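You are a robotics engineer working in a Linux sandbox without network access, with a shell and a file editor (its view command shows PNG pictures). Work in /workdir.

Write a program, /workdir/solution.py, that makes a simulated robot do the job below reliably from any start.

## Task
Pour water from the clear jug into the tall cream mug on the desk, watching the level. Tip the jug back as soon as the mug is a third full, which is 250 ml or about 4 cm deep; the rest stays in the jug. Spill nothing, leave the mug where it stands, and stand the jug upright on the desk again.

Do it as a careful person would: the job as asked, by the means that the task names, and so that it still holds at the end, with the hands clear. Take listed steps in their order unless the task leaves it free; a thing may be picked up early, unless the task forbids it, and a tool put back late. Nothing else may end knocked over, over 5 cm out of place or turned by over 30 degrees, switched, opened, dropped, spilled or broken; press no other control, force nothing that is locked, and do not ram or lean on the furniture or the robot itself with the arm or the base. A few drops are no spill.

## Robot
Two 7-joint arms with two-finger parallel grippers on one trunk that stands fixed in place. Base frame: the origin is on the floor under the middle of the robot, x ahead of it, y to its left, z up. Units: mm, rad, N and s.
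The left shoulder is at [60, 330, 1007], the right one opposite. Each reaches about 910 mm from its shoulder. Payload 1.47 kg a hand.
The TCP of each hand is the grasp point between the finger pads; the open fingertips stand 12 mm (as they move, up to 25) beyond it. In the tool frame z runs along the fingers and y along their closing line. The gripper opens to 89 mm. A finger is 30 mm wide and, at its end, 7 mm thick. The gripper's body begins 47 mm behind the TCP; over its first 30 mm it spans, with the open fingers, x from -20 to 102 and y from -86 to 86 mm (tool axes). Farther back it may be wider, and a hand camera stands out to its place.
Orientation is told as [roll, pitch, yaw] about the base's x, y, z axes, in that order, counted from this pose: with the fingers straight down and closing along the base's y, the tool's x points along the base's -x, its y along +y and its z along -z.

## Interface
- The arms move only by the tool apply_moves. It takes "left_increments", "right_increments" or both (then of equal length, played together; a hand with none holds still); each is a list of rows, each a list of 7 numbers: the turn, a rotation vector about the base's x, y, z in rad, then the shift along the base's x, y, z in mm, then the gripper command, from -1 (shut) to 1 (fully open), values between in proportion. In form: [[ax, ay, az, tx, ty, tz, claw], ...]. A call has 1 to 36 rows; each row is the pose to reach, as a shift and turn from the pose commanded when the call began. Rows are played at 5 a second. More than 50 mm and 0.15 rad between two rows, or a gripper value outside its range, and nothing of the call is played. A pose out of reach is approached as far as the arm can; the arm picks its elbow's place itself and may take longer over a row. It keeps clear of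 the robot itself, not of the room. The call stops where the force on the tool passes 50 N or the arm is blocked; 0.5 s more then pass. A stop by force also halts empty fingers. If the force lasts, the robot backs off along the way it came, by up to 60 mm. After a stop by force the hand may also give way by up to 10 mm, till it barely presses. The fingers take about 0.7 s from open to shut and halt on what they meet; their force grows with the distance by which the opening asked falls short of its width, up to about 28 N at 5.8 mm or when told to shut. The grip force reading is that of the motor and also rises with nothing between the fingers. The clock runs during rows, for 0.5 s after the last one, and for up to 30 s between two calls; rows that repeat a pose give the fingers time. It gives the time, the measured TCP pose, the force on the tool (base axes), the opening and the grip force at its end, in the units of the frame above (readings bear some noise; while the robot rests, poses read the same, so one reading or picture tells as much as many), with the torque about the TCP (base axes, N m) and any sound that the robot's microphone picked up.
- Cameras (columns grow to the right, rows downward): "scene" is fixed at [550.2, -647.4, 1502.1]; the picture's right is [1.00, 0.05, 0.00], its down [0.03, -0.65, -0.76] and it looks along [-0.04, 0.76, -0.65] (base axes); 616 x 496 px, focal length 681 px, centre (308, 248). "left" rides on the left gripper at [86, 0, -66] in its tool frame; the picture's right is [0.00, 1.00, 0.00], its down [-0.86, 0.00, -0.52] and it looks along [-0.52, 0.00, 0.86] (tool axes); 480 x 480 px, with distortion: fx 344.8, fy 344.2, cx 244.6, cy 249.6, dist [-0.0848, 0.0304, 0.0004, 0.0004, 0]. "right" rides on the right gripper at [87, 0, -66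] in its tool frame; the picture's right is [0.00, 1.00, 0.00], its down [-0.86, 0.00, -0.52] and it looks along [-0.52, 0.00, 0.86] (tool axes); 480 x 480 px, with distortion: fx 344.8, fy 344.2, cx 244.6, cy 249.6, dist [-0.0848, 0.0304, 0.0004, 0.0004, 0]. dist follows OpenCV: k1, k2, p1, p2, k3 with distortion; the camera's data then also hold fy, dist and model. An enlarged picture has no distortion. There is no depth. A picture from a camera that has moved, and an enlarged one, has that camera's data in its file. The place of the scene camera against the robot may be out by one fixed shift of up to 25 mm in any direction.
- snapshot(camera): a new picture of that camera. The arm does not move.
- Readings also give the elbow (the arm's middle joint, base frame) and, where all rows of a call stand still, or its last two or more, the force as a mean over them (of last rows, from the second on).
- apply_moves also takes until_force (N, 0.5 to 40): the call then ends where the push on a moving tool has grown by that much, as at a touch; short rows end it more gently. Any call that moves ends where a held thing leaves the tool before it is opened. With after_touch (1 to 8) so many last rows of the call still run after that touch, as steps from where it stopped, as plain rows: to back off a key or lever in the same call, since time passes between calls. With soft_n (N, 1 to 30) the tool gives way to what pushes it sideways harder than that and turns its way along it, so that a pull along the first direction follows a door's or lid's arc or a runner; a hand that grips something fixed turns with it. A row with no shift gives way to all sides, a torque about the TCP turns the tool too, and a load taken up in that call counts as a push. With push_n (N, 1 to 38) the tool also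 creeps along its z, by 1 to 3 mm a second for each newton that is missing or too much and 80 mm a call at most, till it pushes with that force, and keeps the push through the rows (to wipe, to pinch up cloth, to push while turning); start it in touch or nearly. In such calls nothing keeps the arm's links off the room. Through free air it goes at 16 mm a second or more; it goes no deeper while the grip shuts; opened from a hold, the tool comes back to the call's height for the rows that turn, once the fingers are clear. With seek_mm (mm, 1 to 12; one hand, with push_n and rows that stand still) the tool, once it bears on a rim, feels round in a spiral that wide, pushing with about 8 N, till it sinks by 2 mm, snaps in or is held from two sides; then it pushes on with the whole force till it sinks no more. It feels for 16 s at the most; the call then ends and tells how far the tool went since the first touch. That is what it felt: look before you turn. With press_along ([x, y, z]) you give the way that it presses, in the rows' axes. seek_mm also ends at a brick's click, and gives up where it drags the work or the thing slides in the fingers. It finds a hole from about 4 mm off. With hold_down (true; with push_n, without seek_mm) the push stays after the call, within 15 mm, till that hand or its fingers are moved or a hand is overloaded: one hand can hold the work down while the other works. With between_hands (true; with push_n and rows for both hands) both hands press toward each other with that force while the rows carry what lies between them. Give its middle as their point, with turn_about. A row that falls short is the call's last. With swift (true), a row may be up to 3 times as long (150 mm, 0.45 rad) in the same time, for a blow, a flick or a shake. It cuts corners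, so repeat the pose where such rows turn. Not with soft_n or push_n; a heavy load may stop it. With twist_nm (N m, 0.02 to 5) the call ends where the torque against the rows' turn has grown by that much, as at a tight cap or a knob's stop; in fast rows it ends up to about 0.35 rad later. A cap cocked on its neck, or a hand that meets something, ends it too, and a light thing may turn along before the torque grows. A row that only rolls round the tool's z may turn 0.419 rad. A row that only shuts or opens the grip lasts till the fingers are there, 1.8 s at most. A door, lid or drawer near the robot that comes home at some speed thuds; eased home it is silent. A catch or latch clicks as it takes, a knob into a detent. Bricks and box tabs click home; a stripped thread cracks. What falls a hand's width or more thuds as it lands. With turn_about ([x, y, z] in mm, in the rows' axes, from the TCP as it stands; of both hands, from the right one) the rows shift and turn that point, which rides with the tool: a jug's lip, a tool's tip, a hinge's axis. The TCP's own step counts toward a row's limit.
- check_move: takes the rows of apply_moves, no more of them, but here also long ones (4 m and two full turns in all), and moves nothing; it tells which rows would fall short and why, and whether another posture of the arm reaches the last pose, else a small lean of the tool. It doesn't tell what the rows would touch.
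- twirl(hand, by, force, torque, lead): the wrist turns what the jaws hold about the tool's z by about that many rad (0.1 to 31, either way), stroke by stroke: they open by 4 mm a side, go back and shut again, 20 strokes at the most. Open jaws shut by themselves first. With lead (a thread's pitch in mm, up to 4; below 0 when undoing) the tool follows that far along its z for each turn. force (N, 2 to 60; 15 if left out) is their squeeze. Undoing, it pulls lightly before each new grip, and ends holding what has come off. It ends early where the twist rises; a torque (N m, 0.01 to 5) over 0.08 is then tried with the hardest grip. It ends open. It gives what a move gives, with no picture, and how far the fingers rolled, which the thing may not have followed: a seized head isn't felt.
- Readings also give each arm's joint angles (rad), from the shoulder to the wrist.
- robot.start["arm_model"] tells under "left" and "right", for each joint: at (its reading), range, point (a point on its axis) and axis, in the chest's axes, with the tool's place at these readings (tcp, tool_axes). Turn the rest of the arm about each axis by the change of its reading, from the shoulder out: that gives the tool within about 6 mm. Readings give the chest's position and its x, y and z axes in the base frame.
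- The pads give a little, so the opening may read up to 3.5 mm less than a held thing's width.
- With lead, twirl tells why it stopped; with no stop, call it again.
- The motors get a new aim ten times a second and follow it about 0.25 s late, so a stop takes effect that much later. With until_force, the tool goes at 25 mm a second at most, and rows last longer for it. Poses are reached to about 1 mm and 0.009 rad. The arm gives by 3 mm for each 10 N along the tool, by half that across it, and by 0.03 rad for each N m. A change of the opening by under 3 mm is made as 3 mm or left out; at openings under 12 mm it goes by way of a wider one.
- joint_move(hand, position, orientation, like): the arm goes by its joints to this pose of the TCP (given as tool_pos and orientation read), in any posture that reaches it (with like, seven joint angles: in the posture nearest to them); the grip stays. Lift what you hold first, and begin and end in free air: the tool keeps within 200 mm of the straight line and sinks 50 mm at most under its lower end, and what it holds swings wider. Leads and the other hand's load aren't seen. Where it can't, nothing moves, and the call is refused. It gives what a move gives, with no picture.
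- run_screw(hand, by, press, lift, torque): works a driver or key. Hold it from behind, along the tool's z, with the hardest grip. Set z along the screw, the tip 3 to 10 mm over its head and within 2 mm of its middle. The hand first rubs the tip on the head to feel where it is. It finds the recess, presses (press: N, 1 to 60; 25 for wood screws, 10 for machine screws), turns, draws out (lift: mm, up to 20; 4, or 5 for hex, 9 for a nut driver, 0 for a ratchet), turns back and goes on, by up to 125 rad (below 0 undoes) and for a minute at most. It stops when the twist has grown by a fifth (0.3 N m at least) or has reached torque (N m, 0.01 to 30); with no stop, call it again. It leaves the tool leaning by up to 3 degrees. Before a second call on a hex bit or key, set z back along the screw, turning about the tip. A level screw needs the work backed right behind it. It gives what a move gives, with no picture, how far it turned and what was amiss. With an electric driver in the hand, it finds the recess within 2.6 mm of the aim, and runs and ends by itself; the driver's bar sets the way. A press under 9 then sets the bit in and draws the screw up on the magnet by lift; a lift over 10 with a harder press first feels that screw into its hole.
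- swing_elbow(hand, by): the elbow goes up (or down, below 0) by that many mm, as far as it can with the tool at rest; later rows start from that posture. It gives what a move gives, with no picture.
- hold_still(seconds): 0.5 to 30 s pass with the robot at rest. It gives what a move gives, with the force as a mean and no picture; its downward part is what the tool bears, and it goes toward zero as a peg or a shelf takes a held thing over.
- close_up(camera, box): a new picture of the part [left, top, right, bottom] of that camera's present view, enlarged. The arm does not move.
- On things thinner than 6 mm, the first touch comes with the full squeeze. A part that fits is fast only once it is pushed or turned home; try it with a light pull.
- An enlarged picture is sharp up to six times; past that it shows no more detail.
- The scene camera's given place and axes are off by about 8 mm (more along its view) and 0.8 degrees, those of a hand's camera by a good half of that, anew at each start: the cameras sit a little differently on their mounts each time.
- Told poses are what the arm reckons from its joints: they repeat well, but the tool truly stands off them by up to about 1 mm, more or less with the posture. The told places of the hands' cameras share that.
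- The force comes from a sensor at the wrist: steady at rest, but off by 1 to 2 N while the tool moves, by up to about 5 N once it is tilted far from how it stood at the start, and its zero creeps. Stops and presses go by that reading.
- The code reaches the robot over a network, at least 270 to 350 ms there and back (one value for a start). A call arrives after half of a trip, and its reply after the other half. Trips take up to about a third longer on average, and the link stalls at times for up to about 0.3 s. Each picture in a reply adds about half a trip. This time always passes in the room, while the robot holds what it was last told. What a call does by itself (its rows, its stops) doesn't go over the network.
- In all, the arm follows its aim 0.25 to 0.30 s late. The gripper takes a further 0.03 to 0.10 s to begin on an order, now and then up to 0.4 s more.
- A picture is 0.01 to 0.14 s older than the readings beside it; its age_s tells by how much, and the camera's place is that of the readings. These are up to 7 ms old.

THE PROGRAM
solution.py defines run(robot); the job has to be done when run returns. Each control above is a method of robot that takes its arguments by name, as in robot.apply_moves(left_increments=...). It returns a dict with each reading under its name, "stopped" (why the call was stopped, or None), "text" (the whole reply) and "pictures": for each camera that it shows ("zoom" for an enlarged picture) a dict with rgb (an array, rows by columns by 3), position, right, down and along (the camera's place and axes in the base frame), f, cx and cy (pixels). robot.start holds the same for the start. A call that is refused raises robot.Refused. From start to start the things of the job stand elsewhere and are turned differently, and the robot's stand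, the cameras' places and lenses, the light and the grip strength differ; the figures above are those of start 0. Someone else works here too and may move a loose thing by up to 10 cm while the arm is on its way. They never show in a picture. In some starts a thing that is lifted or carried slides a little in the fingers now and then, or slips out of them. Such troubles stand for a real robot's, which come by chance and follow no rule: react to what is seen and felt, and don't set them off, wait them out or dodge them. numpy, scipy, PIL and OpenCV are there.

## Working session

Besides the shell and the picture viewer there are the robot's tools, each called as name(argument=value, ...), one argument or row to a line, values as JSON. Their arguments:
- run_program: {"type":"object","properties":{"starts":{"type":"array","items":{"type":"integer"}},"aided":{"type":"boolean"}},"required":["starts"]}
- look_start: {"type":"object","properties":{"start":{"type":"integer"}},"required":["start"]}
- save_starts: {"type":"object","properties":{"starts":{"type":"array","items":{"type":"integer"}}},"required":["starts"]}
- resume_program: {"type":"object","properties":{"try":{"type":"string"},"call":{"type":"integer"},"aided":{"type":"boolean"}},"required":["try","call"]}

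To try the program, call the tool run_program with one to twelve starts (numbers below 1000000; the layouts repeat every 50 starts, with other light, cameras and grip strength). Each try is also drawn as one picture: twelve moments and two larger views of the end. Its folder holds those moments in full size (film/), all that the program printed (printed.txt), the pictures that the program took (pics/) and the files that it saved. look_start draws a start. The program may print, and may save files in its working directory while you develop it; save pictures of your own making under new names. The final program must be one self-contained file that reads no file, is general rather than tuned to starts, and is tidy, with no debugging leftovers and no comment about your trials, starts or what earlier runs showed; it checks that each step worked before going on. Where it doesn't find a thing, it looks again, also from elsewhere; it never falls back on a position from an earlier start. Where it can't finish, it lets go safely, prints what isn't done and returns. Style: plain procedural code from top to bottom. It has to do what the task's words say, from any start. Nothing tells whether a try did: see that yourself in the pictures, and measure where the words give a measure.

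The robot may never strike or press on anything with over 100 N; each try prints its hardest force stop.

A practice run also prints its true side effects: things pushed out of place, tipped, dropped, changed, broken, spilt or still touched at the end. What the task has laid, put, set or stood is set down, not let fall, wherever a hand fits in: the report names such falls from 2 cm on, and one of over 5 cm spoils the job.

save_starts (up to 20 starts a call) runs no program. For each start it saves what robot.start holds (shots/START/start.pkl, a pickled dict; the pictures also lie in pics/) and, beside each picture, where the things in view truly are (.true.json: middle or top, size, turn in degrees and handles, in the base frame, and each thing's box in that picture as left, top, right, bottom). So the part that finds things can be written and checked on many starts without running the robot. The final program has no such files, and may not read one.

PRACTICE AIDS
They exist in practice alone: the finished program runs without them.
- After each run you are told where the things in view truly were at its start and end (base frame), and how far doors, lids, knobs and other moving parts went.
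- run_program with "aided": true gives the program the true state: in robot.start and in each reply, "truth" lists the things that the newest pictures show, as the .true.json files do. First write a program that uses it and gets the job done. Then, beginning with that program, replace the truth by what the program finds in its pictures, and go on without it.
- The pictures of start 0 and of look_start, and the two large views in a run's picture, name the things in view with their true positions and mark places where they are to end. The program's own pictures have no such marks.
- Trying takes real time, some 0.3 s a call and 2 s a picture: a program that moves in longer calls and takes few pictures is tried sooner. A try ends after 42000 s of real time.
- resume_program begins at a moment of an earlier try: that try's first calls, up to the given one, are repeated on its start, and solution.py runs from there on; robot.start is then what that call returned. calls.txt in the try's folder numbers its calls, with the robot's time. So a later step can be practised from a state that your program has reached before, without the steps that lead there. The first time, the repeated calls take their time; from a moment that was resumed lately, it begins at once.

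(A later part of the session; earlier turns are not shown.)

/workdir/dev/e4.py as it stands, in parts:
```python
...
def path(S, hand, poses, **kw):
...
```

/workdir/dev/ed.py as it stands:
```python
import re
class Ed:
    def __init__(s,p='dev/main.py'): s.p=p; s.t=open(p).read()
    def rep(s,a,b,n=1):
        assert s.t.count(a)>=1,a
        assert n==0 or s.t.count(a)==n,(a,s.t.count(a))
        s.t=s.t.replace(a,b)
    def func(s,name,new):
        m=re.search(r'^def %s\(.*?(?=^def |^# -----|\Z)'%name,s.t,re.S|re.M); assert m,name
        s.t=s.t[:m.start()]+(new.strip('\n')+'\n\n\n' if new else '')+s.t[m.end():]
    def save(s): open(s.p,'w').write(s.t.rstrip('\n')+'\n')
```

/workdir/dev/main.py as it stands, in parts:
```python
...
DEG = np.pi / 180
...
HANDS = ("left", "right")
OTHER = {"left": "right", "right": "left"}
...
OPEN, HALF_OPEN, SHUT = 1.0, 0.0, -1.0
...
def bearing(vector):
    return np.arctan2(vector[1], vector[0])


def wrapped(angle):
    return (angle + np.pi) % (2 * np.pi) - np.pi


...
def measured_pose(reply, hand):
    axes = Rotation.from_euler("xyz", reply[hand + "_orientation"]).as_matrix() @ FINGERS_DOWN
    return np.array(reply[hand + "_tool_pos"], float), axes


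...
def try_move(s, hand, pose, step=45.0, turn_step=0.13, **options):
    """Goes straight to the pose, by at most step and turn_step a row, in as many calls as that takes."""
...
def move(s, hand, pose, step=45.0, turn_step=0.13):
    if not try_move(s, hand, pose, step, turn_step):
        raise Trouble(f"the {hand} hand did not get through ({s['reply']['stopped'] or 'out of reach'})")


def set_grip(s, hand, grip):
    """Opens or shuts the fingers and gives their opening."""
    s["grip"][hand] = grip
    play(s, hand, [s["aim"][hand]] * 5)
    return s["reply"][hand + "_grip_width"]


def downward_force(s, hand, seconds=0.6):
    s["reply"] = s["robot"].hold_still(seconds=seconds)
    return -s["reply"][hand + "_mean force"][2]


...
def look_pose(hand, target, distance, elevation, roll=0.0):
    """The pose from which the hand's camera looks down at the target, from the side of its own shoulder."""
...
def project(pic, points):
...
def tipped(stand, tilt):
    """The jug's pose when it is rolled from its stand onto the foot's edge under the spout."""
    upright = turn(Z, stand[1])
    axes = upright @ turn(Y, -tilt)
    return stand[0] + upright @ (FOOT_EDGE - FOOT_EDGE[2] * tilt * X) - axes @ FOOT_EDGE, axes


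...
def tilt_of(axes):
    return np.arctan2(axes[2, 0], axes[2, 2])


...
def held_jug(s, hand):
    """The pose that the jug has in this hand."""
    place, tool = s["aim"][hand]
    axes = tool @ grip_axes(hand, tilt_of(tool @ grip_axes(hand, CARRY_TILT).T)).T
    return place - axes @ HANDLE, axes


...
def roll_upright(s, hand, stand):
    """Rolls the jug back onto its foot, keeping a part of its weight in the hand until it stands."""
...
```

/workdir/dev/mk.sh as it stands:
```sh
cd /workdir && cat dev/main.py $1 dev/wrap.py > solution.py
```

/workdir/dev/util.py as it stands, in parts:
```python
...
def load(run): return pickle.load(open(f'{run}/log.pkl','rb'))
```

run_program(
  starts=[62,63,64,65,66,67,68,69,70,72,73,74],
  aided=true,
)

```text
start 62: the program ran to its end; ended at 366 s after 241 calls; force stops 0; side effects: none; picture: runs/031_start62/film.png
truly, at the start (base frame, mm): water jug middle [656.0, -207.0, 845.0], turned 175.0 degrees; mug middle [704.0, 38.0, 808.0], turned -78.0 degrees
truly, at the end (base frame, mm): water jug middle [730.0, -227.0, 845.0], turned -48.0 degrees; mug middle [704.0, 38.0, 808.0], turned -78.0 degrees
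truly, parts that move: audio interface gain knob turns from 0 (shut) to 270 (open) degrees: 0 at the start, 0 to 0 on the way, 0 at the end; audio interface phantom switch turns from 0 (shut) to 50 (open) degrees: -0 at the start, -0 to -0 on the way, -0 at the end; audio interface monitor knob turns from 0 (shut) to 270 (open) degrees: 135 at the start, 135 to 135 on the way, 135 at the end; near screen power button slides from 0 (shut) to 2 (open) mm: -0 at the start, -0 to -0 on the way, -0 at the end; far screen power button slides from 0 (shut) to 2 (open) mm: -0 at the start, -0 to -0 on the way, -0 at the end
48 survey   jug err [-2.9 -0.2] 0.1 mug err [ 0. -2.] corner [584. 598.]
152 shift_jug   jug err [7.7 6.3] -0.9 mug err [ 0. -2.] by right to [ 689. -207.] -49
210 take_handle True  jug err [ 0.3 -1.1] -0.2 mug err [ 0.  -1.7] right
282 pour   jug tilt 54 mug err [-0.4 -2.4] seen 250 weighed 247
341 put_back   jug err [1.7 0.3] -1.3 mug err [-0.4 -2.4]
366 look_again   jug err [ 1.2 -1.9] -0.7 mug err [-0.2 -2.1]
Done: the mug holds about 249 ml and the jug stands on the desk.

start 63: the program ran to its end; ended at 336 s after 190 calls; force stops 0; side effects: none; picture: runs/031_start63/film.png
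truly, at the start (base frame, mm): water jug middle [630.0, -39.0, 845.0], turned -97.0 degrees; mug middle [822.0, 303.0, 808.0], turned -41.0 degrees
truly, at the end (base frame, mm): water jug middle [648.0, 155.0, 845.0], turned 61.0 degrees; mug middle [822.0, 303.0, 808.0], turned -41.0 degrees
truly, parts that move: little desk lamp power button slides from 0 (shut) to 3 (open) mm: -0 at the start, -0 to -0 on the way, -0 at the end; tablet power button slides from 0 (shut) to 1 (open) mm: -0 at the start, -0 to -0 on the way, -0 at the end; audio interface phantom switch turns from 0 (shut) to 50 (open) degrees: -0 at the start, -0 to -0 on the way, -0 at the end; audio interface monitor knob turns from 0 (shut) to 270 (open) degrees: 135 at the start, 135 to 135 on the way, 135 at the end; audio interface gain knob turns from 0 (shut) to 270 (open) degrees: 0 at the start, 0 to 0 on the way, 0 at the end; far screen power button slides from 0 (shut) to 2 (open) mm: -0 at the start, -0 to -0 on the way, -0 at the end
47 survey   jug err [-2.3 -2.9] -1.0 mug err [-1.  -2.9] corner [530. 610.]
133 shift_jug   jug err [-4.6  9.1] -0.3 mug err [-1.  -2.9] by right to [610. -45.] 46
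178 take_handle True  jug err [-1.1  0.3] -0.5 mug err [-1.4 -2.6] left
254 pour   jug tilt 54 mug err [-0.5 -2.2] seen 267 weighed 262
315 put_back   jug err [-0.2 -1.8] -0.2 mug err [-0.5 -2.2]
336 look_again   jug err [-1.9  2.3] 0.6 mug err [-1.5 -2.6]
Done: the mug holds about 266 ml and the jug stands on the desk.

start 64: the program ran to its end; ended at 505 s after 328 calls; force stops 0; side effects: none; picture: runs/031_start64/film.png
truly, at the start (base frame, mm): water jug middle [595.0, -33.0, 845.0], turned 109.0 degrees; mug middle [703.0, 272.0, 808.0], turned 1.0 degrees
truly, at the end (base frame, mm): water jug middle [661.0, -23.0, 845.0], turned 85.0 degrees; mug middle [703.0, 272.0, 808.0], turned 1.0 degrees
truly, parts that move: tablet power button slides from 0 (shut) to 1 (open) mm: -0 at the start, -0 to -0 on the way, -0 at the end; little desk lamp power button slides from 0 (shut) to 3 (open) mm: -0 at the start, -0 to -0 on the way, -0 at the end; audio interface gain knob turns from 0 (shut) to 270 (open) degrees: 0 at the start, 0 to 0 on the way, 0 at the end; far screen power button slides from 0 (shut) to 2 (open) mm: -0 at the start, -0 to -0 on the way, -0 at the end; audio interface phantom switch turns from 0 (shut) to 50 (open) degrees: -0 at the start, -0 to -0 on the way, -0 at the end; audio interface monitor knob turns from 0 (shut) to 270 (open) degrees: 135 at the start, 135 to 135 on the way, 135 at the end
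44 survey   jug err [0.2 1.8] -0.2 mug err [1.7 1.5] corner [532. 604.]
86 shift_jug   jug err [10.2  7.8] -0.2 mug err [1.7 1.5] by right to [612. -51.] 65
177 shift_jug   jug err [10.2 -3. ] 0.4 mug err [1.5 1.6] by right to [612. -51.] 65
221 take_handle True  jug err [2.1 1.3] -1.1 mug err [1.4 1.7] left
Putting the jug back, since the handle has slid to the end of the pads.
301 put_back   jug err [13.7 -3.7] -4.3 mug err [1.4 1.7]
354 take_handle True  jug err [1.7 1.4] -0.8 mug err [1.6 1.6] left
424 pour   jug tilt 54 mug err [ 3.4 -0.7] seen 246 weighed 264
Putting the jug back, since the handle has slid to the end of the pads.
484 put_back   jug err [16.2  3.5] -12.8 mug err [ 3.4 -0.7]
505 look_again   jug err [1.1 2.2] -1.1 mug err [1.7 1.7]
Done: the mug holds about 250 ml and the jug stands on the desk.

start 65: the program ran to its end; ended at 321 s after 209 calls; force stops 0; side effects: none; picture: runs/031_start65/film.png
truly, at the start (base frame, mm): water jug middle [645.0, -64.0, 845.0], turned 46.0 degrees; mug middle [588.0, 259.0, 808.0], turned -76.0 degrees
truly, at the end (base frame, mm): water jug middle [634.0, -71.0, 845.0], turned 65.0 degrees; mug middle [588.0, 259.0, 808.0], turned -76.0 degrees
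truly, parts that move: tablet power button slides from 0 (shut) to 1 (open) mm: -0 at the start, -0 to -0 on the way, -0 at the end; audio interface phantom switch turns from 0 (shut) to 50 (open) degrees: -0 at the start, -0 to -0 on the way, -0 at the end; little desk lamp power button slides from 0 (shut) to 3 (open) mm: -0 at the start, -0 to -0 on the way, -0 at the end; audio interface monitor knob turns from 0 (shut) to 270 (open) degrees: 135 at the start, 135 to 135 on the way, 135 at the end; audio interface gain knob turns from 0 (shut) to 270 (open) degrees: 0 at the start, 0 to 0 on the way, 0 at the end; far screen power button slides from 0 (shut) to 2 (open) mm: -0 at the start, -0 to -0 on the way, -0 at the end
45 survey   jug err [0.7 2.7] 0.1 mug err [-1.2 -0.3] corner [526. 660.]
121 shift_jug   jug err [9.6 0.8] -0.7 mug err [-1.2 -0.3] by right to [631. -95.] 63
166 take_handle True  jug err [-0.4  1.3] 0.3 mug err [-1.2 -0.1] left
240 pour   jug tilt 54 mug err [ 0.1 -0.7] seen 263 weighed 261
301 put_back   jug err [-0.8  1.5] -0.7 mug err [ 0.1 -0.7]
321 look_again   jug err [0.2 2.7] -1.0 mug err [-1.2 -0.3]
Done: the mug holds about 262 ml and the jug stands on the desk.

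start 66: the program ran to its end; ended at 334 s after 238 calls; force stops 0; side effects: none; picture: runs/031_start66/film.png
truly, at the start (base frame, mm): water jug middle [643.0, -228.0, 845.0], turned -78.0 degrees; mug middle [627.0, 12.0, 808.0], turned 171.0 degrees
truly, at the end (base frame, mm): water jug middle [685.0, -302.0, 845.0], turned -56.0 degrees; mug middle [627.0, 12.0, 808.0], turned 171.0 degrees
truly, parts that move: audio interface gain knob turns from 0 (shut) to 270 (open) degrees: 0 at the start, 0 to 0 on the way, 0 at the end; audio interface phantom switch turns from 0 (shut) to 50 (open) degrees: -0 at the start, -0 to -0 on the way, -0 at the end; tablet power button slides from 0 (shut) to 1 (open) mm: -0 at the start, -0 to -0 on the way, -0 at the end; audio interface monitor knob turns from 0 (shut) to 270 (open) degrees: 135 at the start, 135 to 135 on the way, 135 at the end; near screen power button slides from 0 (shut) to 2 (open) mm: -0 at the start, -0 to -0 on the way, -0 at the end
46 survey   jug err [-0.5 -1.7] -0.9 mug err [-1.9  0.7] corner [532. 604.]
130 shift_jug   jug err [7.  6.7] -2.2 mug err [-1.9  0.7] by right to [ 637. -251.] -52
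185 take_handle True  jug err [-0.2 -0.8] 0.1 mug err [-1.9  0.6] right
252 pour   jug tilt 53 mug err [-2.5  0.6] seen 259 weighed 238
310 put_back   jug err [16.8  4. ] 0.9 mug err [-2.5  0.6]
334 look_again   jug err [-0.1 -2.1] 0.5 mug err [-2.1  0.6]
Done: the mug holds about 254 ml and the jug stands on the desk.

start 67: the program ran to its end; ended at 343 s after 211 calls; force stops 0; side effects: none; picture: runs/031_start67/film.png
truly, at the start (base frame, mm): water jug middle [638.0, -111.0, 845.0], turned -102.0 degrees; mug middle [684.0, 259.0, 808.0], turned 87.0 degrees
truly, at the end (base frame, mm): water jug middle [636.0, -54.0, 845.0], turned 68.0 degrees; mug middle [684.0, 259.0, 808.0], turned 87.0 degrees; far screen middle [962.0, 167.0, 1136.0], turned -74.0 degrees
truly, parts that move: tablet power button slides from 0 (shut) to 1 (open) mm: -0 at the start, -0 to -0 on the way, -0 at the end; little desk lamp power button slides from 0 (shut) to 3 (open) mm: -0 at the start, -0 to -0 on the way, -0 at the end; audio interface gain knob turns from 0 (shut) to 270 (open) degrees: 0 at the start, 0 to 0 on the way, 0 at the end; audio interface phantom switch turns from 0 (shut) to 50 (open) degrees: -0 at the start, -0 to -0 on the way, -0 at the end; audio interface monitor knob turns from 0 (shut) to 270 (open) degrees: 135 at the start, 135 to 135 on the way, 135 at the end; far screen power button slides from 0 (shut) to 2 (open) mm: -0 at the start, -0 to -0 on the way, -0 at the end
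46 survey   jug err [-1.4 -1.3] -0.6 mug err [2.1 1.2] corner [482. 602.]
137 shift_jug   jug err [-8.2  9.2] 0.9 mug err [2.1 1.2] by right to [ 612. -103.] 62
183 take_handle True  jug err [-0.3  1.7] 0.6 mug err [2.8 1.2] left
261 pour   jug tilt 52 mug err [-1.1  1.5] seen 256 weighed 240
322 put_back   jug err [10.9  0.6] -3.3 mug err [-1.1  1.5]
343 look_again   jug err [-0.5  2.6] -0.0 mug err [2.3 1.1]
Done: the mug holds about 252 ml and the jug stands on the desk.

start 68: the program ran to its end; ended at 1005 s after 611 calls; force stops 0; side effects: none; picture: runs/031_start68/film.png
truly, at the start (base frame, mm): water jug middle [715.0, -304.0, 845.0], turned -6.0 degrees; mug middle [745.0, 302.0, 808.0], turned 79.0 degrees
truly, at the end (base frame, mm): water jug middle [617.0, 25.0, 845.0], turned 73.0 degrees; mug middle [745.0, 302.0, 808.0], turned 79.0 degrees
truly, parts that move: tablet power button slides from 0 (shut) to 1 (open) mm: -0 at the start, -0 to -0 on the way, -0 at the end; little desk lamp power button slides from 0 (shut) to 3 (open) mm: -0 at the start, -0 to -0 on the way, -0 at the end; audio interface monitor knob turns from 0 (shut) to 270 (open) degrees: 135 at the start, 135 to 135 on the way, 135 at the end; audio interface phantom switch turns from 0 (shut) to 50 (open) degrees: -0 at the start, -0 to -0 on the way, -0 at the end; audio interface gain knob turns from 0 (shut) to 270 (open) degrees: 0 at the start, 0 to 0 on the way, 0 at the end; far screen power button slides from 0 (shut) to 2 (open) mm: -0 at the start, -0 to -0 on the way, -0 at the end
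44 survey   jug err [ 1.3 -0.4] -0.3 mug err [0.  1.6] corner [534. 616.]
86 shift_jug   jug err [-0.9 17.4] 5.3 mug err [0.  1.6] by right to [ 639. -239.] 55
169 shift_jug   jug err [-5.6 13.2] -1.5 mug err [-0.3  1.9] by right to [ 639. -239.] 55
212 take_handle True  jug err [-0.2  0.4] -0.5 mug err [0.1 1.7] left
Putting the jug back, since the handle has slid to the end of the pads.
291 put_back   jug err [ 45.8 -10.6] -12.9 mug err [0.1 1.7]
389 shift_jug   jug err [ 7.7 -4.3] 0.2 mug err [-0.2  1.7] by left to [614. -14.] 48
429 take_handle True  jug err [0.7 1.1] -1.1 mug err [-0.3  1.7] left
Putting the jug back, since the handle has slid to the end of the pads.
514 put_back   jug err [17.1  0. ] -7.9 mug err [-2.  -1.1]
611 shift_jug   jug err [8.2 0.2] -0.9 mug err [0.2 1.7] by left to [639.  11.] 71
652 take_handle True  jug err [0.5 1.1] -0.9 mug err [-0.3  1.8] left
Putting the jug back, since the handle has slid to the end of the pads.
726 put_back   jug err [17.   3.1] -10.9 mug err [-0.3  1.8]
815 shift_jug   jug err [11.6  0.1] 0.1 mug err [-0.1  1.8] by left to [639.  11.] 71
855 take_handle True  jug err [0.4 1.3] -0.0 mug err [0.  1.7] left
927 pour   jug tilt 51 mug err [-1.8 -1.1] seen 258 weighed 243
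Putting the jug back, since the handle has slid to the end of the pads.
984 put_back   jug err [19.5 13.5] -2.0 mug err [-1.8 -1.1]
1005 look_again   jug err [1.  2.8] -0.3 mug err [-0.1  1.6]
Done: the mug holds about 254 ml and the jug stands on the desk.

start 69: the program ran to its end; ended at 337 s after 209 calls; force stops 0; side effects: none; picture: runs/031_start69/film.png
truly, at the start (base frame, mm): water jug middle [675.0, -317.0, 845.0], turned -138.0 degrees; mug middle [697.0, 222.0, 808.0], turned -98.0 degrees
truly, at the end (base frame, mm): water jug middle [676.0, -52.0, 845.0], turned 66.0 degrees; mug middle [697.0, 222.0, 808.0], turned -98.0 degrees
truly, parts that move: little desk lamp power button slides from 0 (shut) to 3 (open) mm: -0 at the start, -0 to -0 on the way, -0 at the end; audio interface gain knob turns from 0 (shut) to 270 (open) degrees: 0 at the start, 0 to 0 on the way, 0 at the end; audio interface phantom switch turns from 0 (shut) to 50 (open) degrees: -0 at the start, -0 to -0 on the way, -0 at the end; audio interface monitor knob turns from 0 (shut) to 270 (open) degrees: 135 at the start, 135 to 135 on the way, 135 at the end; tablet power button slides from 0 (shut) to 1 (open) mm: -0 at the start, -0 to -0 on the way, -0 at the end; far screen power button slides from 0 (shut) to 2 (open) mm: -0 at the start, -0 to -0 on the way, -0 at the end
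45 survey   jug err [-2.8 -1. ] -2.6 mug err [ 0.1 -1.3] corner [534. 554.]
133 shift_jug   jug err [-7.6  8.2] -0.8 mug err [ 0.1 -1.3] by right to [ 639. -226.] 56
179 take_handle True  jug err [-0.3  2.8] 0.1 mug err [-0.  -1.1] left
257 pour   jug tilt 54 mug err [-1.3 -1.8] seen 271 weighed 256
317 put_back   jug err [-1.2  0.2] 0.1 mug err [-1.3 -1.8]
337 look_again   jug err [0.  2.7] 0.4 mug err [ 0.  -1.3]
Done: the mug holds about 267 ml and the jug stands on the desk.

start 70: the program ran to its end; ended at 232 s after 141 calls; force stops 0; side effects: none; picture: runs/031_start70/film.png
truly, at the start (base frame, mm): water jug middle [723.0, -141.0, 845.0], turned 46.0 degrees; mug middle [685.0, 252.0, 808.0], turned -138.0 degrees
truly, at the end (base frame, mm): water jug middle [727.0, -44.0, 845.0], turned 69.0 degrees; mug middle [685.0, 252.0, 808.0], turned -138.0 degrees
truly, parts that move: tablet power button slides from 0 (shut) to 1 (open) mm: -0 at the start, -0 to -0 on the way, -0 at the end; little desk lamp power button slides from 0 (shut) to 3 (open) mm: -0 at the start, -0 to -0 on the way, -0 at the end; audio interface gain knob turns from 0 (shut) to 270 (open) degrees: 0 at the start, 0 to 0 on the way, 0 at the end; audio interface phantom switch turns from 0 (shut) to 50 (open) degrees: -0 at the start, -0 to -0 on the way, -0 at the end; audio interface monitor knob turns from 0 (shut) to 270 (open) degrees: 135 at the start, 135 to 135 on the way, 135 at the end; far screen power button slides from 0 (shut) to 2 (open) mm: -0 at the start, -0 to -0 on the way, -0 at the end
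43 survey   jug err [1.2 0.9] -0.7 mug err [-0.3 -1.7] corner [586. 560.]
75 take_handle True  jug err [ 1.6 -0.4] 0.3 mug err [-0.3 -1.7] left
148 pour   jug tilt 55 mug err [ 0.2 -1. ] seen 262 weighed 247
212 put_back   jug err [-1.5 -1.3] -0.4 mug err [ 0.2 -1. ]
232 look_again   jug err [1.1 1.2] -0.7 mug err [-0.2 -1.6]
Done: the mug holds about 258 ml and the jug stands on the desk.

start 72: the program ran to its end; ended at 325 s after 236 calls; force stops 0; side effects: none; picture: runs/031_start72/film.png
truly, at the start (base frame, mm): water jug middle [569.0, -102.0, 845.0], turned 10.0 degrees; mug middle [604.0, 79.0, 808.0], turned 20.0 degrees
truly, at the end (base frame, mm): water jug middle [638.0, -194.0, 845.0], turned -43.0 degrees; mug middle [604.0, 79.0, 808.0], turned 20.0 degrees; far screen middle [962.0, 167.0, 1136.0], turned -74.0 degrees
truly, parts that move: tablet power button slides from 0 (shut) to 1 (open) mm: -0 at the start, -0 to -0 on the way, -0 at the end; audio interface gain knob turns from 0 (shut) to 270 (open) degrees: 0 at the start, 0 to 0 on the way, 0 at the end; audio interface phantom switch turns from 0 (shut) to 50 (open) degrees: -0 at the start, -0 to -0 on the way, -0 at the end; audio interface monitor knob turns from 0 (shut) to 270 (open) degrees: 135 at the start, 135 to 135 on the way, 135 at the end; far screen power button slides from 0 (shut) to 2 (open) mm: -0 at the start, -0 to -0 on the way, -0 at the end; near screen power button slides from 0 (shut) to 2 (open) mm: -0 at the start, -0 to -0 on the way, -0 at the end
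45 survey   jug err [ 2.7 -0. ] 0.7 mug err [0.6 0.8] corner [488. 604.]
130 shift_jug   jug err [7.1 6.6] -0.6 mug err [0.6 0.8] by right to [ 618. -176.] -45
182 take_handle True  jug err [ 1.4 -0.7] -1.3 mug err [0.8 1. ] right
247 pour   jug tilt 54 mug err [1.8 0. ] seen 271 weighed 271
304 put_back   jug err [-0.6 -0.1] -1.6 mug err [1.8 0. ]
325 look_again   jug err [ 2.1 -2.1] -0.8 mug err [0.8 1. ]
Done: the mug holds about 271 ml and the jug stands on the desk.

start 73: the program ran to its end; ended at 370 s after 225 calls; force stops 0; side effects: none; picture: runs/031_start73/film.png
truly, at the start (base frame, mm): water jug middle [617.0, -29.0, 845.0], turned -52.0 degrees; mug middle [781.0, 296.0, 808.0], turned 19.0 degrees
truly, at the end (base frame, mm): water jug middle [636.0, 527.0, 845.0], turned 76.0 degrees; mug middle [781.0, 296.0, 808.0], turned 19.0 degrees
truly, parts that move: tablet power button slides from 0 (shut) to 1 (open) mm: -0 at the start, -0 to -0 on the way, -0 at the end; little desk lamp power button slides from 0 (shut) to 3 (open) mm: -0 at the start, -0 to -0 on the way, -0 at the end; audio interface gain knob turns from 0 (shut) to 270 (open) degrees: 0 at the start, 0 to 0 on the way, 0 at the end; audio interface phantom switch turns from 0 (shut) to 50 (open) degrees: -0 at the start, -0 to -0 on the way, -0 at the end; far screen power button slides from 0 (shut) to 2 (open) mm: -0 at the start, -0 to -0 on the way, -0 at the end
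46 survey   jug err [ 1.2 -3. ] -0.1 mug err [ 0.2 -0.5] corner [540. 656.]
82 shift_jug   jug err [-6.5 -8.8] -13.1 mug err [ 0.2 -0.5] by left lean to [620.   1.] 50
172 shift_jug   jug err [9.7 0.6] -1.4 mug err [ 0.1 -0.4] by left to [620.   1.] 50
216 take_handle True  jug err [0.5 0.5] 0.2 mug err [ 0.1 -0.5] left
289 pour   jug tilt 52 mug err [ 1. -2.] seen 250 weighed 225
348 put_back   jug err [15.4 -0.3] 0.3 mug err [ 1. -2.]
370 look_again   jug err [0.9 1.4] -0.7 mug err [ 0.1 -0.4]
Done: the mug holds about 244 ml and the jug stands on the desk.

start 74: the program ran to its end; ended at 371 s after 246 calls; force stops 0; side effects: water jug tipped; spilled 243 ml or g; something was spilt; picture: runs/031_start74/film.png
truly, at the start (base frame, mm): water jug middle [608.0, -174.0, 845.0], turned 131.0 degrees; mug middle [598.0, 254.0, 808.0], turned -5.0 degrees
truly, at the end (base frame, mm): water jug middle [724.0, 102.0, 787.0], turned 77.0 degrees; mug middle [558.0, 281.0, 808.0], turned 22.0 degrees
truly, parts that move: tablet power button slides from 0 (shut) to 1 (open) mm: -0 at the start, -0 to -0 on the way, -0 at the end; audio interface gain knob turns from 0 (shut) to 270 (open) degrees: 0 at the start, 0 to 0 on the way, 0 at the end; audio interface phantom switch turns from 0 (shut) to 50 (open) degrees: -0 at the start, -0 to -0 on the way, -0 at the end; audio interface monitor knob turns from 0 (shut) to 270 (open) degrees: 135 at the start, 135 to 135 on the way, 135 at the end; little desk lamp power button slides from 0 (shut) to 3 (open) mm: -0 at the start, -0 to -0 on the way, -0 at the end; far screen power button slides from 0 (shut) to 2 (open) mm: -0 at the start, -0 to -0 on the way, -0 at the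 end
44 survey   jug err [-2.2  1.5] 0.2 mug err [ 0.8 -1.2] corner [538. 602.]
122 shift_jug   jug err [ 7.6 -8.6] 2.3 mug err [ 0.8 -1.2] by right to [ 618. -203.] 56
167 take_handle True  jug err [-0.3  1.3] 0.4 mug err [ 0.8 -1. ] left
245 pour   jug tilt 49 mug err [ 0.4 -0.1] seen 259 weighed 256
Putting the jug back, since the handle has slid to the end of the pads.
306 put_back   jug err [113.9 -35.8] 8.8 mug err [ 0.4 -0.1]
   ~ search heard: thud
Not done, since the jug is not to be seen standing on the desk. The mug holds about 258 of 250 ml.
```

```bash
cd /workdir; cat > dev/hh.py <<'E'
import sys; sys.path.insert(0,'dev')
from util import load
from main import *
np.set_printoptions(precision=1,suppress=True,linewidth=200)
run,h=sys.argv[1:3]; L=load('runs/'+run); a,b=map(int,sys.argv[3:5]); last=None
for t,r in L[a:b]:
    if 'left_tool_pos' not in r or r.get('pictures'): continue
    p,ax=measured_pose(r,h); x=[x for x in r['truth'] if x['name']=='water jug']
    if last is not None and np.linalg.norm(p-last[0])<1.5 and abs(r[h+'_grip_width']-last[1])<0.2: continue
    last=p,r[h+'_grip_width']
    j=held_jug({"aim":{h:(p,ax)}},h)
    if x: x=x[0]; print(t[:7],'%.0f'%r['time'],p.round().astype(int),'w',r[h+'_grip_width'],'tilt %.0f'%(tilt_of(j[1])/DEG),x['tilt'],'dyaw %.0f'%(wrapped((x['yaw']+90)*DEG-bearing(j[1][:,1]))/DEG),'h',((x['handles'][0]-p)@ax).round().astype(int),'c',((x['centre']-p)@ax).round().astype(int),'F',r[h+'_ft_force'],'M',(10*np.array(r[h+'_moment'])@ax).round().astype(int))
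E
python3 dev/hh.py 031_start74 left 84 175; cat runs/031_start74/notes.txt | grep ^t | cut -c1-100
```

```text
084_tak 163 [ 672 -108  876] w 15.5 tilt -0 0 dyaw -0 h [-2 -1  1] c [-36  77   3] F [-2.2, -1.3, 3.4] M [-1 -2 -1]
089_sta 174 [ 583 -231  946] w 15.5 tilt 48 49 dyaw -4 h [-3 -1  1] c [-37  77   0] F [0.5, 0.7, -4.9] M [-3 -1  2]
090_sta 177 [ 584 -232  976] w 15.5 tilt 48 49 dyaw -4 h [-3 -2  1] c [-36  77  -1] F [0.2, 0.9, -11.1] M [-3 -1  2]
092_sta 182 [ 583 -232 1115] w 15.5 tilt 48 49 dyaw -4 h [-2 -1  1] c [-36  77   0] F [0.2, 0.8, -11.2] M [-3 -1  2]
093_sta 188 [ 594  103 1115] w 15.5 tilt 48 49 dyaw -4 h [-3 -1  1] c [-36  77   0] F [0.3, 0.8, -10.6] M [-3 -2  2]
094_sta 193 [ 605  437 1115] w 15.5 tilt 48 49 dyaw -4 h [-3 -1  0] c [-36  77  -1] F [0.3, 0.3, -10.4] M [-3 -3  2]
097_sta 199 [ 604  429 1026] w 15.5 tilt 54 54 dyaw -3 h [-3 -1 -3] c [-36  77  -4] F [0.8, 0.5, -10.0] M [-3 -2  0]
099_pou 204 [ 618  426 1005] w 15.5 tilt 54 52 dyaw -1 h [-5 -2 -7] c [-34  79  -6] F [0.5, 0.3, -10.3] M [-3 -2  1]
101_pou 209 [ 615  410 1015] w 18.0 tilt 63 59 dyaw 0 h [ -6  -1 -13] c [-33  80 -12] F [0.6, 0.2, -10.1] M [-3  0 -2]
102_pou 211 [ 615  404 1016] w 18.0 tilt 65 61 dyaw 0 h [ -7  -1 -13] c [-33  80 -13] F [0.5, 0.5, -10.5] M [-2  0 -2]
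104_pou 214 [ 614  402 1018] w 18.0 tilt 68 64 dyaw 0 h [ -7  -2 -13] c [-33  80 -13] F [0.6, 1.0, -10.1] M [-3  0 -2]
106_pou 217 [ 614  397 1024] w 18.0 tilt 71 67 dyaw 0 h [ -6  -1 -14] c [-33  80 -13] F [0.5, 0.3, -10.5] M [-2  0 -3]
108_pou 220 [ 613  393 1029] w 18.0 tilt 74 69 dyaw 0 h [ -6  -1 -13] c [-33  81 -12] F [0.3, 0.4, -10.4] M [-3  0 -4]
110_pou 222 [ 612  386 1035] w 18.0 tilt 76 72 dyaw 0 h [ -7  -1 -13] c [-33  80 -13] F [0.5, 0.5, -10.4] M [-2  0 -4]
112_pou 225 [ 611  379 1040] w 18.0 tilt 79 74 dyaw -1 h [ -7  -1 -13] c [-32  81 -13] F [0.4, 0.3, -10.2] M [-2  0 -5]
114_pou 228 [ 611  375 1044] w 18.0 tilt 81 77 dyaw -1 h [ -7  -1 -13] c [-33  81 -12] F [0.3, 0.6, -9.9] M [-2  0 -5]
116_pou 231 [ 611  371 1047] w 18.0 tilt 83 79 dyaw -1 h [ -6  -1 -13] c [-33  80 -12] F [0.3, 0.5, -9.3] M [-2  0 -5]
118_pou 234 [ 610  366 1050] w 18.0 tilt 85 81 dyaw 0 h [ -6  -1 -14] c [-32  80 -13] F [0.5, 0.5, -8.8] M [-2  0 -5]
120_pou 236 [ 610  360 1053] w 18.0 tilt 87 82 dyaw 0 h [ -7   0 -13] c [-33  80 -13] F [0.5, 0.4, -8.2] M [-3  0 -5]
122_pou 239 [ 616  404 1023] w 18.0 tilt 71 66 dyaw 0 h [ -6   0 -13] c [-32  81 -13] F [0.3, 1.1, -7.0] M [-3  0 -2]
123_pou 241 [ 620  436 1005] w 18.0 tilt 54 50 dyaw -0 h [ -6  -1 -14] c [-33  80 -12] F [0.1, 0.1, -8.2] M [-2 -1  1]
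127_sta 248 [ 622  445 1115] w 18.0 tilt 48 44 dyaw 0 h [ -6  -1 -13] c [-33  80 -12] F [0.5, 0.4, -7.9] M [-2 -1  2]
133_put 263 [ 626  146 1115] w 18.0 tilt 48 44 dyaw 0 h [ -6  -1 -13] c [-33  80 -13] F [0.7, 0.4, -8.2] M [-2 -1  2]
134_put 269 [ 630 -153 1114] w 4.7 tilt 48 41 dyaw -3 h [-10   0 -31] c [-31  83 -35] F [0.7, 0.7, -9.6] M [0 2 3]
135_put 272 [ 665 -161  988] w 4.7 tilt 40 33 dyaw -2 h [-10   0 -31] c [-32  83 -34] F [0.2, 0.6, -8.4] M [0 1 4]
136_put 277 [ 666 -161  953] w 4.7 tilt 40 33 dyaw -2 h [ -9   1 -31] c [-32  83 -35] F [0.5, 0.8, -8.4] M [0 1 4]
137_put 279 [ 665 -161  944] w 4.7 tilt 40 33 dyaw -2 h [-10   1 -30] c [-32  83 -34] F [0.5, 0.6, -6.7] M [0 1 4]
139_put 283 [ 677 -138  936] w 4.7 tilt 33 26 dyaw -2 h [-10   0 -31] c [-33  83 -34] F [0.1, 0.5, -6.8] M [-1  0  5]
141_put 286 [ 688 -118  926] w 4.7 tilt 26 20 dyaw -1 h [-10   1 -30] c [-33  82 -34] F [0.5, 0.5, -7.8] M [-1  1  7]
143_put 289 [699 -98 913] w 4.7 tilt 19 14 dyaw -1 h [-10   0 -31] c [-33  83 -34] F [0.6, 0.7, -6.1] M [-1  1  6]
145_put 292 [709 -79 897] w 4.7 tilt 12 8 dyaw -1 h [-10   0 -31] c [-33  82 -33] F [0.6, 0.2, -5.0] M [0 1 4]
147_put 295 [718 -61 881] w 4.7 tilt 4 7 dyaw -1 h [ -9   0 -31] c [-33  82 -33] F [-0.5, 2.6, 3.5] M [-2 -1  2]
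148_put 297 [718 -61 881] w 4.3 tilt 4 7 dyaw -1 h [ -9   0 -31] c [-33  82 -33] F [-0.3, 2.9, 3.8] M [-2 -1  2]
149_put 298 [721 -56 877] w 3.6 tilt 2 7 dyaw -0 h [ -9   0 -31] c [-31  82 -34] F [-2.4, 4.4, 9.5] M [-4 -7 -1]
151_put 302 [722 -52 879] w 41.8 tilt 4 1 dyaw -9 h [ -6  16 -31] c [-34  96 -43] F [1.6, 3.8, 2.1] M [-1  2  5]
152_put 306 [629  -7 878] w 42.1 tilt 3 1 dyaw -9 h [ -6  17 -31] c [-34  96 -43] F [2.7, -0.6, -0.9] M [2 5 5]
153_sta 308 [ 629   -6 1047] w 43.9 tilt 3 46 dyaw 2 h [  5   0 -26] c [-73  35 -21] F [0.3, 0.5, -8.3] M [-1  0  2]
154_sta 311 [ 559  228 1286] w 43.6 tilt 4 45 dyaw 23 h [ -2  -5 -15] c [-44  30  49] F [0.3, 0.2, -9.2] M [ 1 -2  1]
155_sta 314 [ 560  228 1284] w 87.5 tilt 5 45 dyaw 27 h [ -2  16 -25] c [-42  50  42] F [1.0, 0.5, -9.5] M [ 2 -1  3]
156_loo 316 [ 454  274 1102] w 87.8 tilt 4 45 dyaw 20 h [ -1  14 -27] c [-53  51  30] F [0.6, 0.3, -8.8] M [ 2 -2  3]
158_loo 319 [ 560  227 1287] w 87.8 tilt 4 45 dyaw 22 h [ -1  15 -25] c [-46  51  38] F [-0.1, 0.4, -9.3] M [ 3 -1  3]
160_loo 322 [ 559  227 1288] w 87.5 tilt 4 44 dyaw 25 h [ -2  15 -25] c [-43  51  41] F [0.4, 0.0, -9.3] M [ 3 -1  3]
174_sea 336 [ 567  120 1288] w 87.8 tilt 4 43 dyaw 24 h [ -2  16 -24] c [-42  53  42] F [0.7, 0.3, -9.1] M [ 2 -1  3]
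t 199.3 tilt 54.0 about 0 w 15.5 (True, array([-14.3,   3. ,   3.1]), None)
t 211.1 tilt 65.7 about 20 w 18.0 (True, array([-15.1,  -4.5,  13.3]), None)
t 213.9 tilt 68.4 about 31 w 18.0 (True, array([-15. ,  -2.9,  10.5]), None)
t 216.7 tilt 71.1 about 20 w 18.0 (True, array([-15.7,  -4.9,  11.6]), None)
t 219.5 tilt 73.8 about 20 w 18.0 (True, array([-16.3,  -4.3,  10.1]), None)
t 222.3 tilt 76.5 about 20 w 18.0 (True, array([-15.6,  -4.9,  10.7]), np.float64(13.352389945004))
t 225.2 tilt 79.2 about 20 w 18.0 (True, array([-17.2,  -7.2,  11.9]), np.float64(25.37306737814817)
t 228.0 tilt 81.3 about 63 w 18.0 (True, array([-16.1,  -6.5,   9.7]), np.float64(107.5280578521631)
t 230.8 tilt 83.3 about 122 w 18.0 (True, array([-16.8,  -7. ,  10.3]), np.float64(156.4207129496756
t 233.6 tilt 85.2 about 172 w 18.0 (True, array([-17.2,  -5.9,   8.5]), np.float64(186.6874150485014
t 236.3 tilt 87.0 about 225 w 18.0 (True, array([-16.8,  -8.3,  10.4]), np.float64(229.6161866442032
t 245.4 tilt 54.0 about 256 w 18.0 (True, array([-17.4,  -1.5,  13.7]), np.float64(259.1851709806071
```

View /workdir/runs/031_start74/film.png

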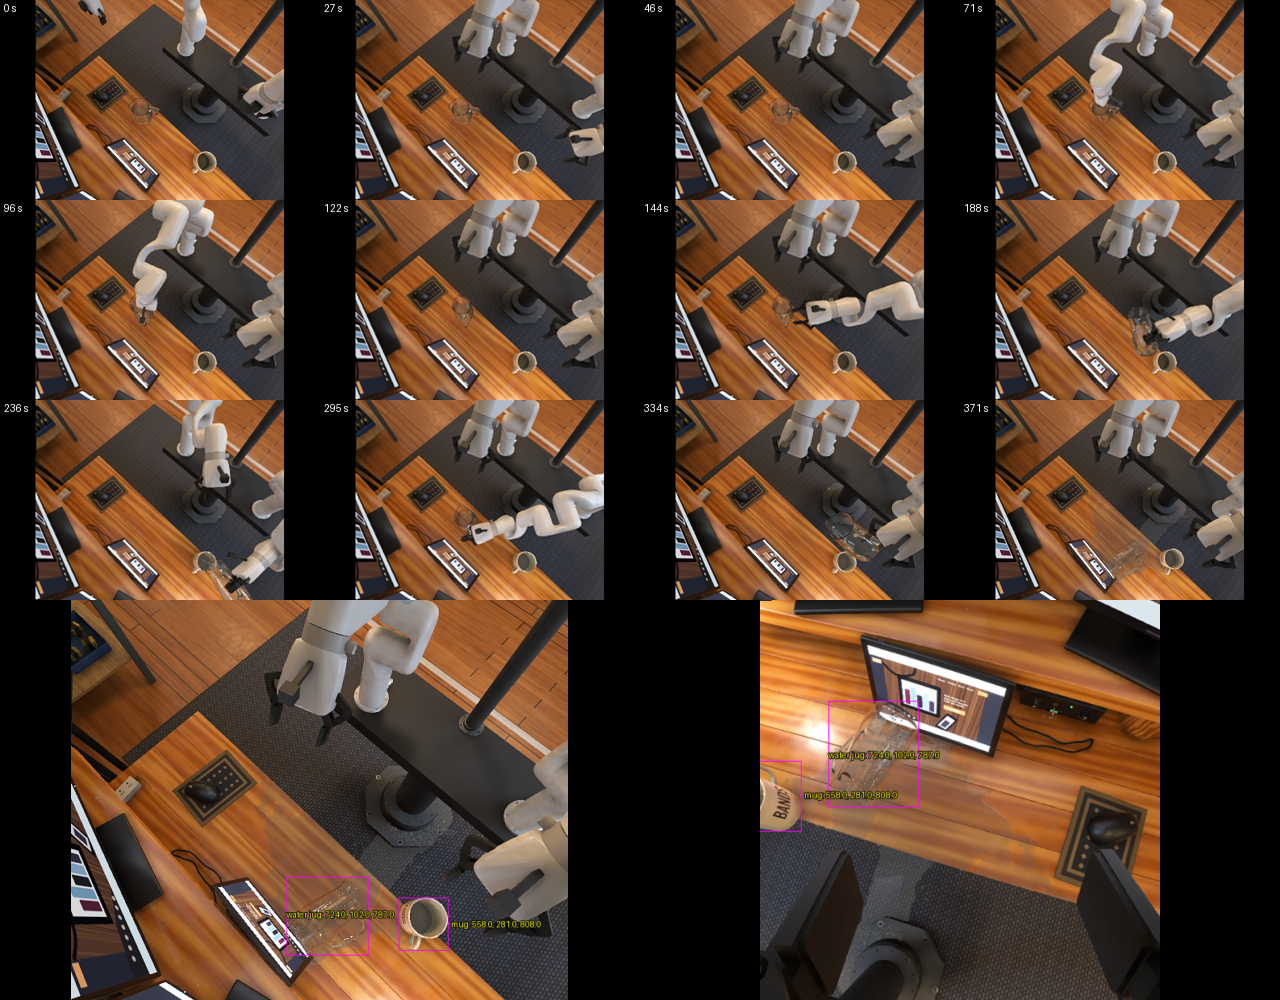

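```bash
cd /workdir; awk '$2>262 && $2<308' runs/031_start74/calls.txt | tr '\n' ';'; cat > dev/x8.py <<'E'

def tell(s, hand, tag=""):
    r = s["reply"]; p, ax = measured_pose(r, hand); j = held_jug({"aim": {hand: (p, ax)}}, hand)
    for x in r["truth"]:
        if x["name"] == "water jug":
            print(tag, '%.0f' % r['time'], p.round().astype(int), 'w', r[hand + '_grip_width'], 'tilt %.0f' % (tilt_of(j[1]) / DEG), x['tilt'], 'dyaw %.0f' % (wrapped((x['yaw'] + 90) * DEG - bearing(j[1][:, 1])) / DEG),
                  'h', ((x['handles'][0] - p) @ ax).round().astype(int), 'c', ((x['centre'] - p) @ ax).round().astype(int), 'F', r[hand + '_ft_force'], 'M', (10 * np.array(r[hand + '_moment']) @ ax).round().astype(int))

def state(robot, hand, corner, mug, **more):
    s = {"robot": robot, "reply": robot.start, "lifted": True, "corner": np.r_[corner, 740.], "aim": {h: measured_pose(robot.start, h) for h in HANDS}, "grip": {hand: SHUT, OTHER[hand]: OPEN},
         "empty": -0.6, "width": 15.6, "volume": 0.0, "camera_error": {camera: np.zeros(3) for camera in HANDS + ("scene",)}, "mug": {"middle": np.r_[mug, 875.]}}
    s.update(more); return s

def top_view(s, hand):
    w = OTHER[hand]; t = s["aim"][hand][0] - 30 * s["aim"][hand][1][:, 2]
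    try_move(s, w, look_pose(w, t, 380, 80 * DEG))
    c = 240 + 4, 249
    return s["robot"].close_up(camera=w, box=[c[0] - 90, c[1] - 90, c[0] + 90, c[1] + 90])
E
cat > dev/x9.py <<'E'

def run(robot):
    hand = "left"; s = state(robot, hand, [538, 602], [578, 256])
    downward_force(s, hand); tell(s, hand)
    top_view(s, hand)
E
sh dev/mk.sh "dev/x8.py dev/x9.py"
```

```text
177 263.4 s apply_moves;178 268.6 s apply_moves;179 271.5 s apply_moves;180 276.7 s apply_moves;181 279.4 s apply_moves;182 280.8 s hold_still;183 282.6 s apply_moves;184 283.9 s hold_still;185 285.8 s apply_moves;186 287.1 s hold_still;187 289.0 s apply_moves;188 290.3 s hold_still;189 292.2 s apply_moves;190 293.5 s hold_still;191 295.4 s apply_moves;192 296.7 s hold_still;193 298.0 s apply_moves;194 299.3 s hold_still;195 302.4 s apply_moves;196 305.5 s apply_moves;
```

resume_program(
  try="031_start74",
  call=181,
  aided=true,
)

```text
start 74: the program ran to its end; ended at 283 s after 3 calls; force stops 0; side effects: none; picture: runs/032_start74/film.png
truly, at the start (base frame, mm): water jug middle [608.0, -174.0, 845.0], turned 131.0 degrees; mug middle [598.0, 254.0, 808.0], turned -5.0 degrees
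truly, at the end (base frame, mm): water jug middle [613.0, -186.0, 869.0], turned 60.0 degrees; mug middle [598.0, 254.0, 808.0], turned -5.0 degrees; tablet computer middle [857.0, -23.0, 841.0], turned -89.0 degrees; interface lead middle [908.0, -253.0, 745.0]; tablet power button middle [892.0, 87.0, 941.0], slid to -0.0 (shut 0.0, open 1.0); audio interface gain knob middle [961.0, -240.0, 782.0], turned to 0.0 degrees (shut 0.0, open 270.0); audio interface phantom switch middle [956.0, -285.0, 780.0], turned to -0.0 degrees (shut 0.0, open 50.0); mouse mat middle [684.0, -475.0, 741.0], turned -4.0 degrees; computer mouse middle [724.0, -490.0, 765.0], turned -150.0 degrees; audio interface monitor knob middle [961.0, -360.0, 782.0], turned to 135.0 degrees (shut 0.0, open 270.0); toy elephant middle [1004.0, -334.0, 847.0], turned -70.0 degrees; audio interface middle [1035.0, -300.0, 775.0], turned -90.0 degrees
truly, parts that move: audio interface monitor knob turns from 0 (shut) to 270 (open) degrees: 135 at the start, 135 to 135 on the way, 135 at the end; little desk lamp power button slides from 0 (shut) to 3 (open) mm: -0 at the start, -0 to -0 on the way, -0 at the end; tablet power button slides from 0 (shut) to 1 (open) mm: -0 at the start, -0 to -0 on the way, -0 at the end; audio interface gain knob turns from 0 (shut) to 270 (open) degrees: 0 at the start, 0 to 0 on the way, 0 at the end; audio interface phantom switch turns from 0 (shut) to 50 (open) degrees: -0 at the start, -0 to -0 on the way, -0 at the end
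 281 [ 665 -161  944] w 4.7 tilt 40 33 dyaw -2 h [-10   1 -30] c [-32  83 -34] F [0.4, 0.5, -7.2] M [0 1 4]
```

```bash
cd /workdir; ls runs/032_start74/pics | tail -4; python3 - <<'E'
import sys; sys.path.insert(0,'dev')
from util import load, sheet
from main import *
L=load('runs/032_start74'); pic=L[-1][1]['pictures']['zoom']; p,ax=measured_pose(L[0][1],'left')
im=cv2.resize(pic['rgb'],(900,900),interpolation=cv2.INTER_CUBIC); k=900/pic['rgb'].shape[0]
for y in range(-60,81,20):
    for z in range(-80,21,20):
        q=(project(pic,p+ax@[0,y,z])*k).round().astype(int); cv2.circle(im,tuple(q),2,(0,255,0) if y or z else (255,0,0),-1)
cv2.imwrite('pics/m.png',im[...,::-1])
E
```

```text
218_zoom.json
218_zoom.png
```

View /workdir/pics/m.png

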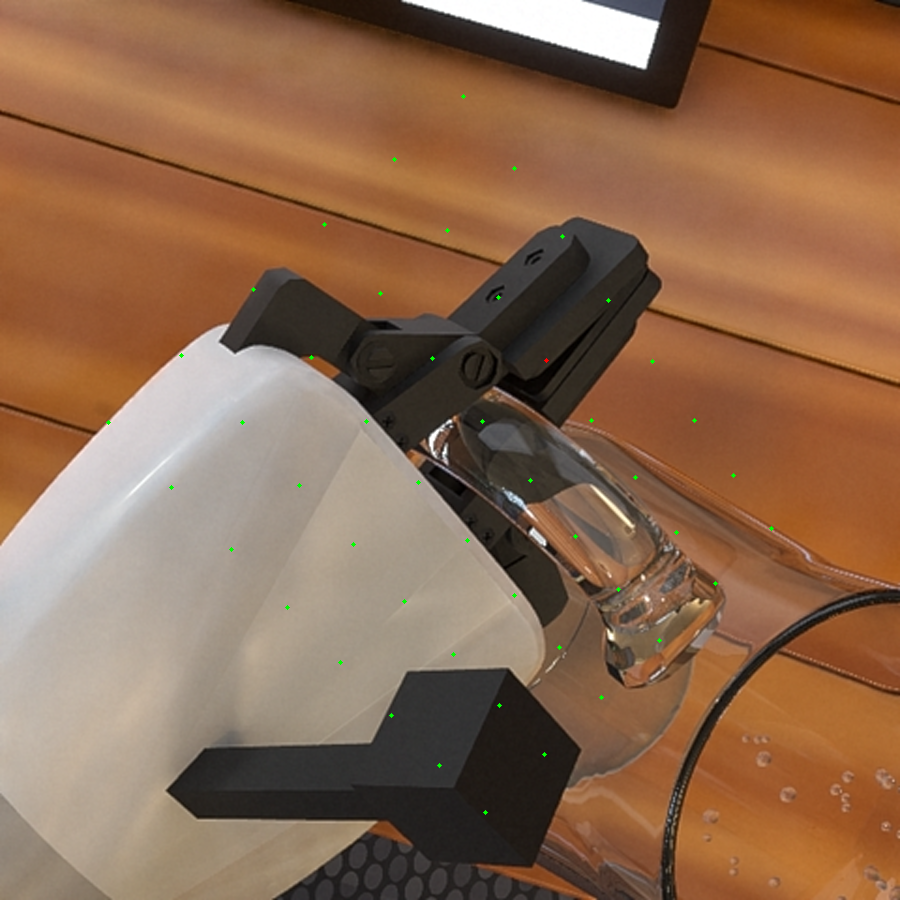

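```bash
cd /workdir; python3 - <<'E'
import sys; sys.path.insert(0,'dev')
from ed import Ed
e=Ed()
e.rep('''        if tilt < 3 * DEG and load < 1.5:
            return
''','''        if load < 1.5 - 2 * max(0, tilt / DEG - 3):
            return
''')
e.save()
E
cat > dev/x9.py <<'E'

def back(s, hand, mm):
    p, ax = s["aim"][hand]; move(s, hand, (p - mm * ax[:, 2], ax), 8); tell(s, hand, "back %d" % mm)

def run(robot):
    hand = "left"; s = state(robot, hand, [538, 602], [578, 256], empty=-0.9)
    j = held_jug(s, hand); yaw = bearing(j[1][:, 1]) - 90 * DEG
    stand = np.r_[(j[0] - tipped((0 * X, yaw), 40 * DEG)[0])[:2], 740], yaw
    roll_upright(s, hand, stand); tell(s, hand, "rolled")
    set_grip(s, hand, 2 * 11 / 89 - 1); tell(s, hand, "loose")
    back(s, hand, 20); back(s, hand, 20)
    set_grip(s, hand, HALF_OPEN); tell(s, hand, "open")
    back(s, hand, 25); back(s, hand, 45)
E
sh dev/mk.sh "dev/x8.py dev/x9.py"
```

```text
(no output)
```

resume_program(
  try="031_start74",
  call=181,
  aided=true,
)

```text
start 74: the program ran to its end; ended at 313 s after 19 calls; force stops 0; side effects: none; picture: runs/033_start74/film.png
truly, at the start (base frame, mm): water jug middle [608.0, -174.0, 845.0], turned 131.0 degrees; mug middle [598.0, 254.0, 808.0], turned -5.0 degrees
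truly, at the end (base frame, mm): water jug middle [650.0, -107.0, 845.0], turned 82.0 degrees; mug middle [598.0, 254.0, 808.0], turned -5.0 degrees; tablet computer middle [857.0, -23.0, 841.0], turned -89.0 degrees; interface lead middle [908.0, -253.0, 745.0]; audio interface gain knob middle [961.0, -240.0, 782.0], turned to 0.0 degrees (shut 0.0, open 270.0); audio interface phantom switch middle [956.0, -285.0, 780.0], turned to -0.0 degrees (shut 0.0, open 50.0)
truly, parts that move: tablet power button slides from 0 (shut) to 1 (open) mm: -0 at the start, -0 to -0 on the way, -0 at the end; audio interface gain knob turns from 0 (shut) to 270 (open) degrees: 0 at the start, 0 to 0 on the way, 0 at the end; audio interface phantom switch turns from 0 (shut) to 50 (open) degrees: -0 at the start, -0 to -0 on the way, -0 at the end; audio interface monitor knob turns from 0 (shut) to 270 (open) degrees: 135 at the start, 135 to 135 on the way, 135 at the end; far screen power button slides from 0 (shut) to 2 (open) mm: -0 at the start, -0 to -0 on the way, -0 at the end
rolled 299 [721 -56 877] w 4.7 tilt 2 8 dyaw -1 h [-10   0 -31] c [-33  82 -33] F [0.2, 3.6, 6.1] M [-3 -3  2]
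loose 302 [720 -56 878] w 11.9 tilt 1 5 dyaw -3 h [ -8   3 -30] c [-35  84 -35] F [-1.7, 1.5, 3.8] M [-3 -3  1]
back 20 304 [703 -48 874] w 11.2 tilt 2 0 dyaw 7 h [ -3   2 -33] c [-32  82 -21] F [-0.2, -2.5, 3.6] M [ 0 -4 -1]
back 20 306 [686 -39 875] w 11.2 tilt 2 0 dyaw 20 h [ -3   2 -27] c [-31  77   2] F [0.7, -3.0, 3.5] M [ 0 -4 -1]
open 308 [686 -38 875] w 44.3 tilt 2 0 dyaw 20 h [ -3   3 -27] c [-31  78   2] F [0.6, 0.4, 2.5] M [-1 -3 -1]
back 25 310 [664 -26 877] w 44.3 tilt 2 0 dyaw 20 h [-3  2 -2] c [-31  78  28] F [0.3, 0.9, 2.5] M [-1 -3 -1]
back 45 313 [625  -4 879] w 44.3 tilt 2 0 dyaw 20 h [-2  4 43] c [-30  79  73] F [0.6, 0.5, 2.4] M [-1 -3 -1]
```

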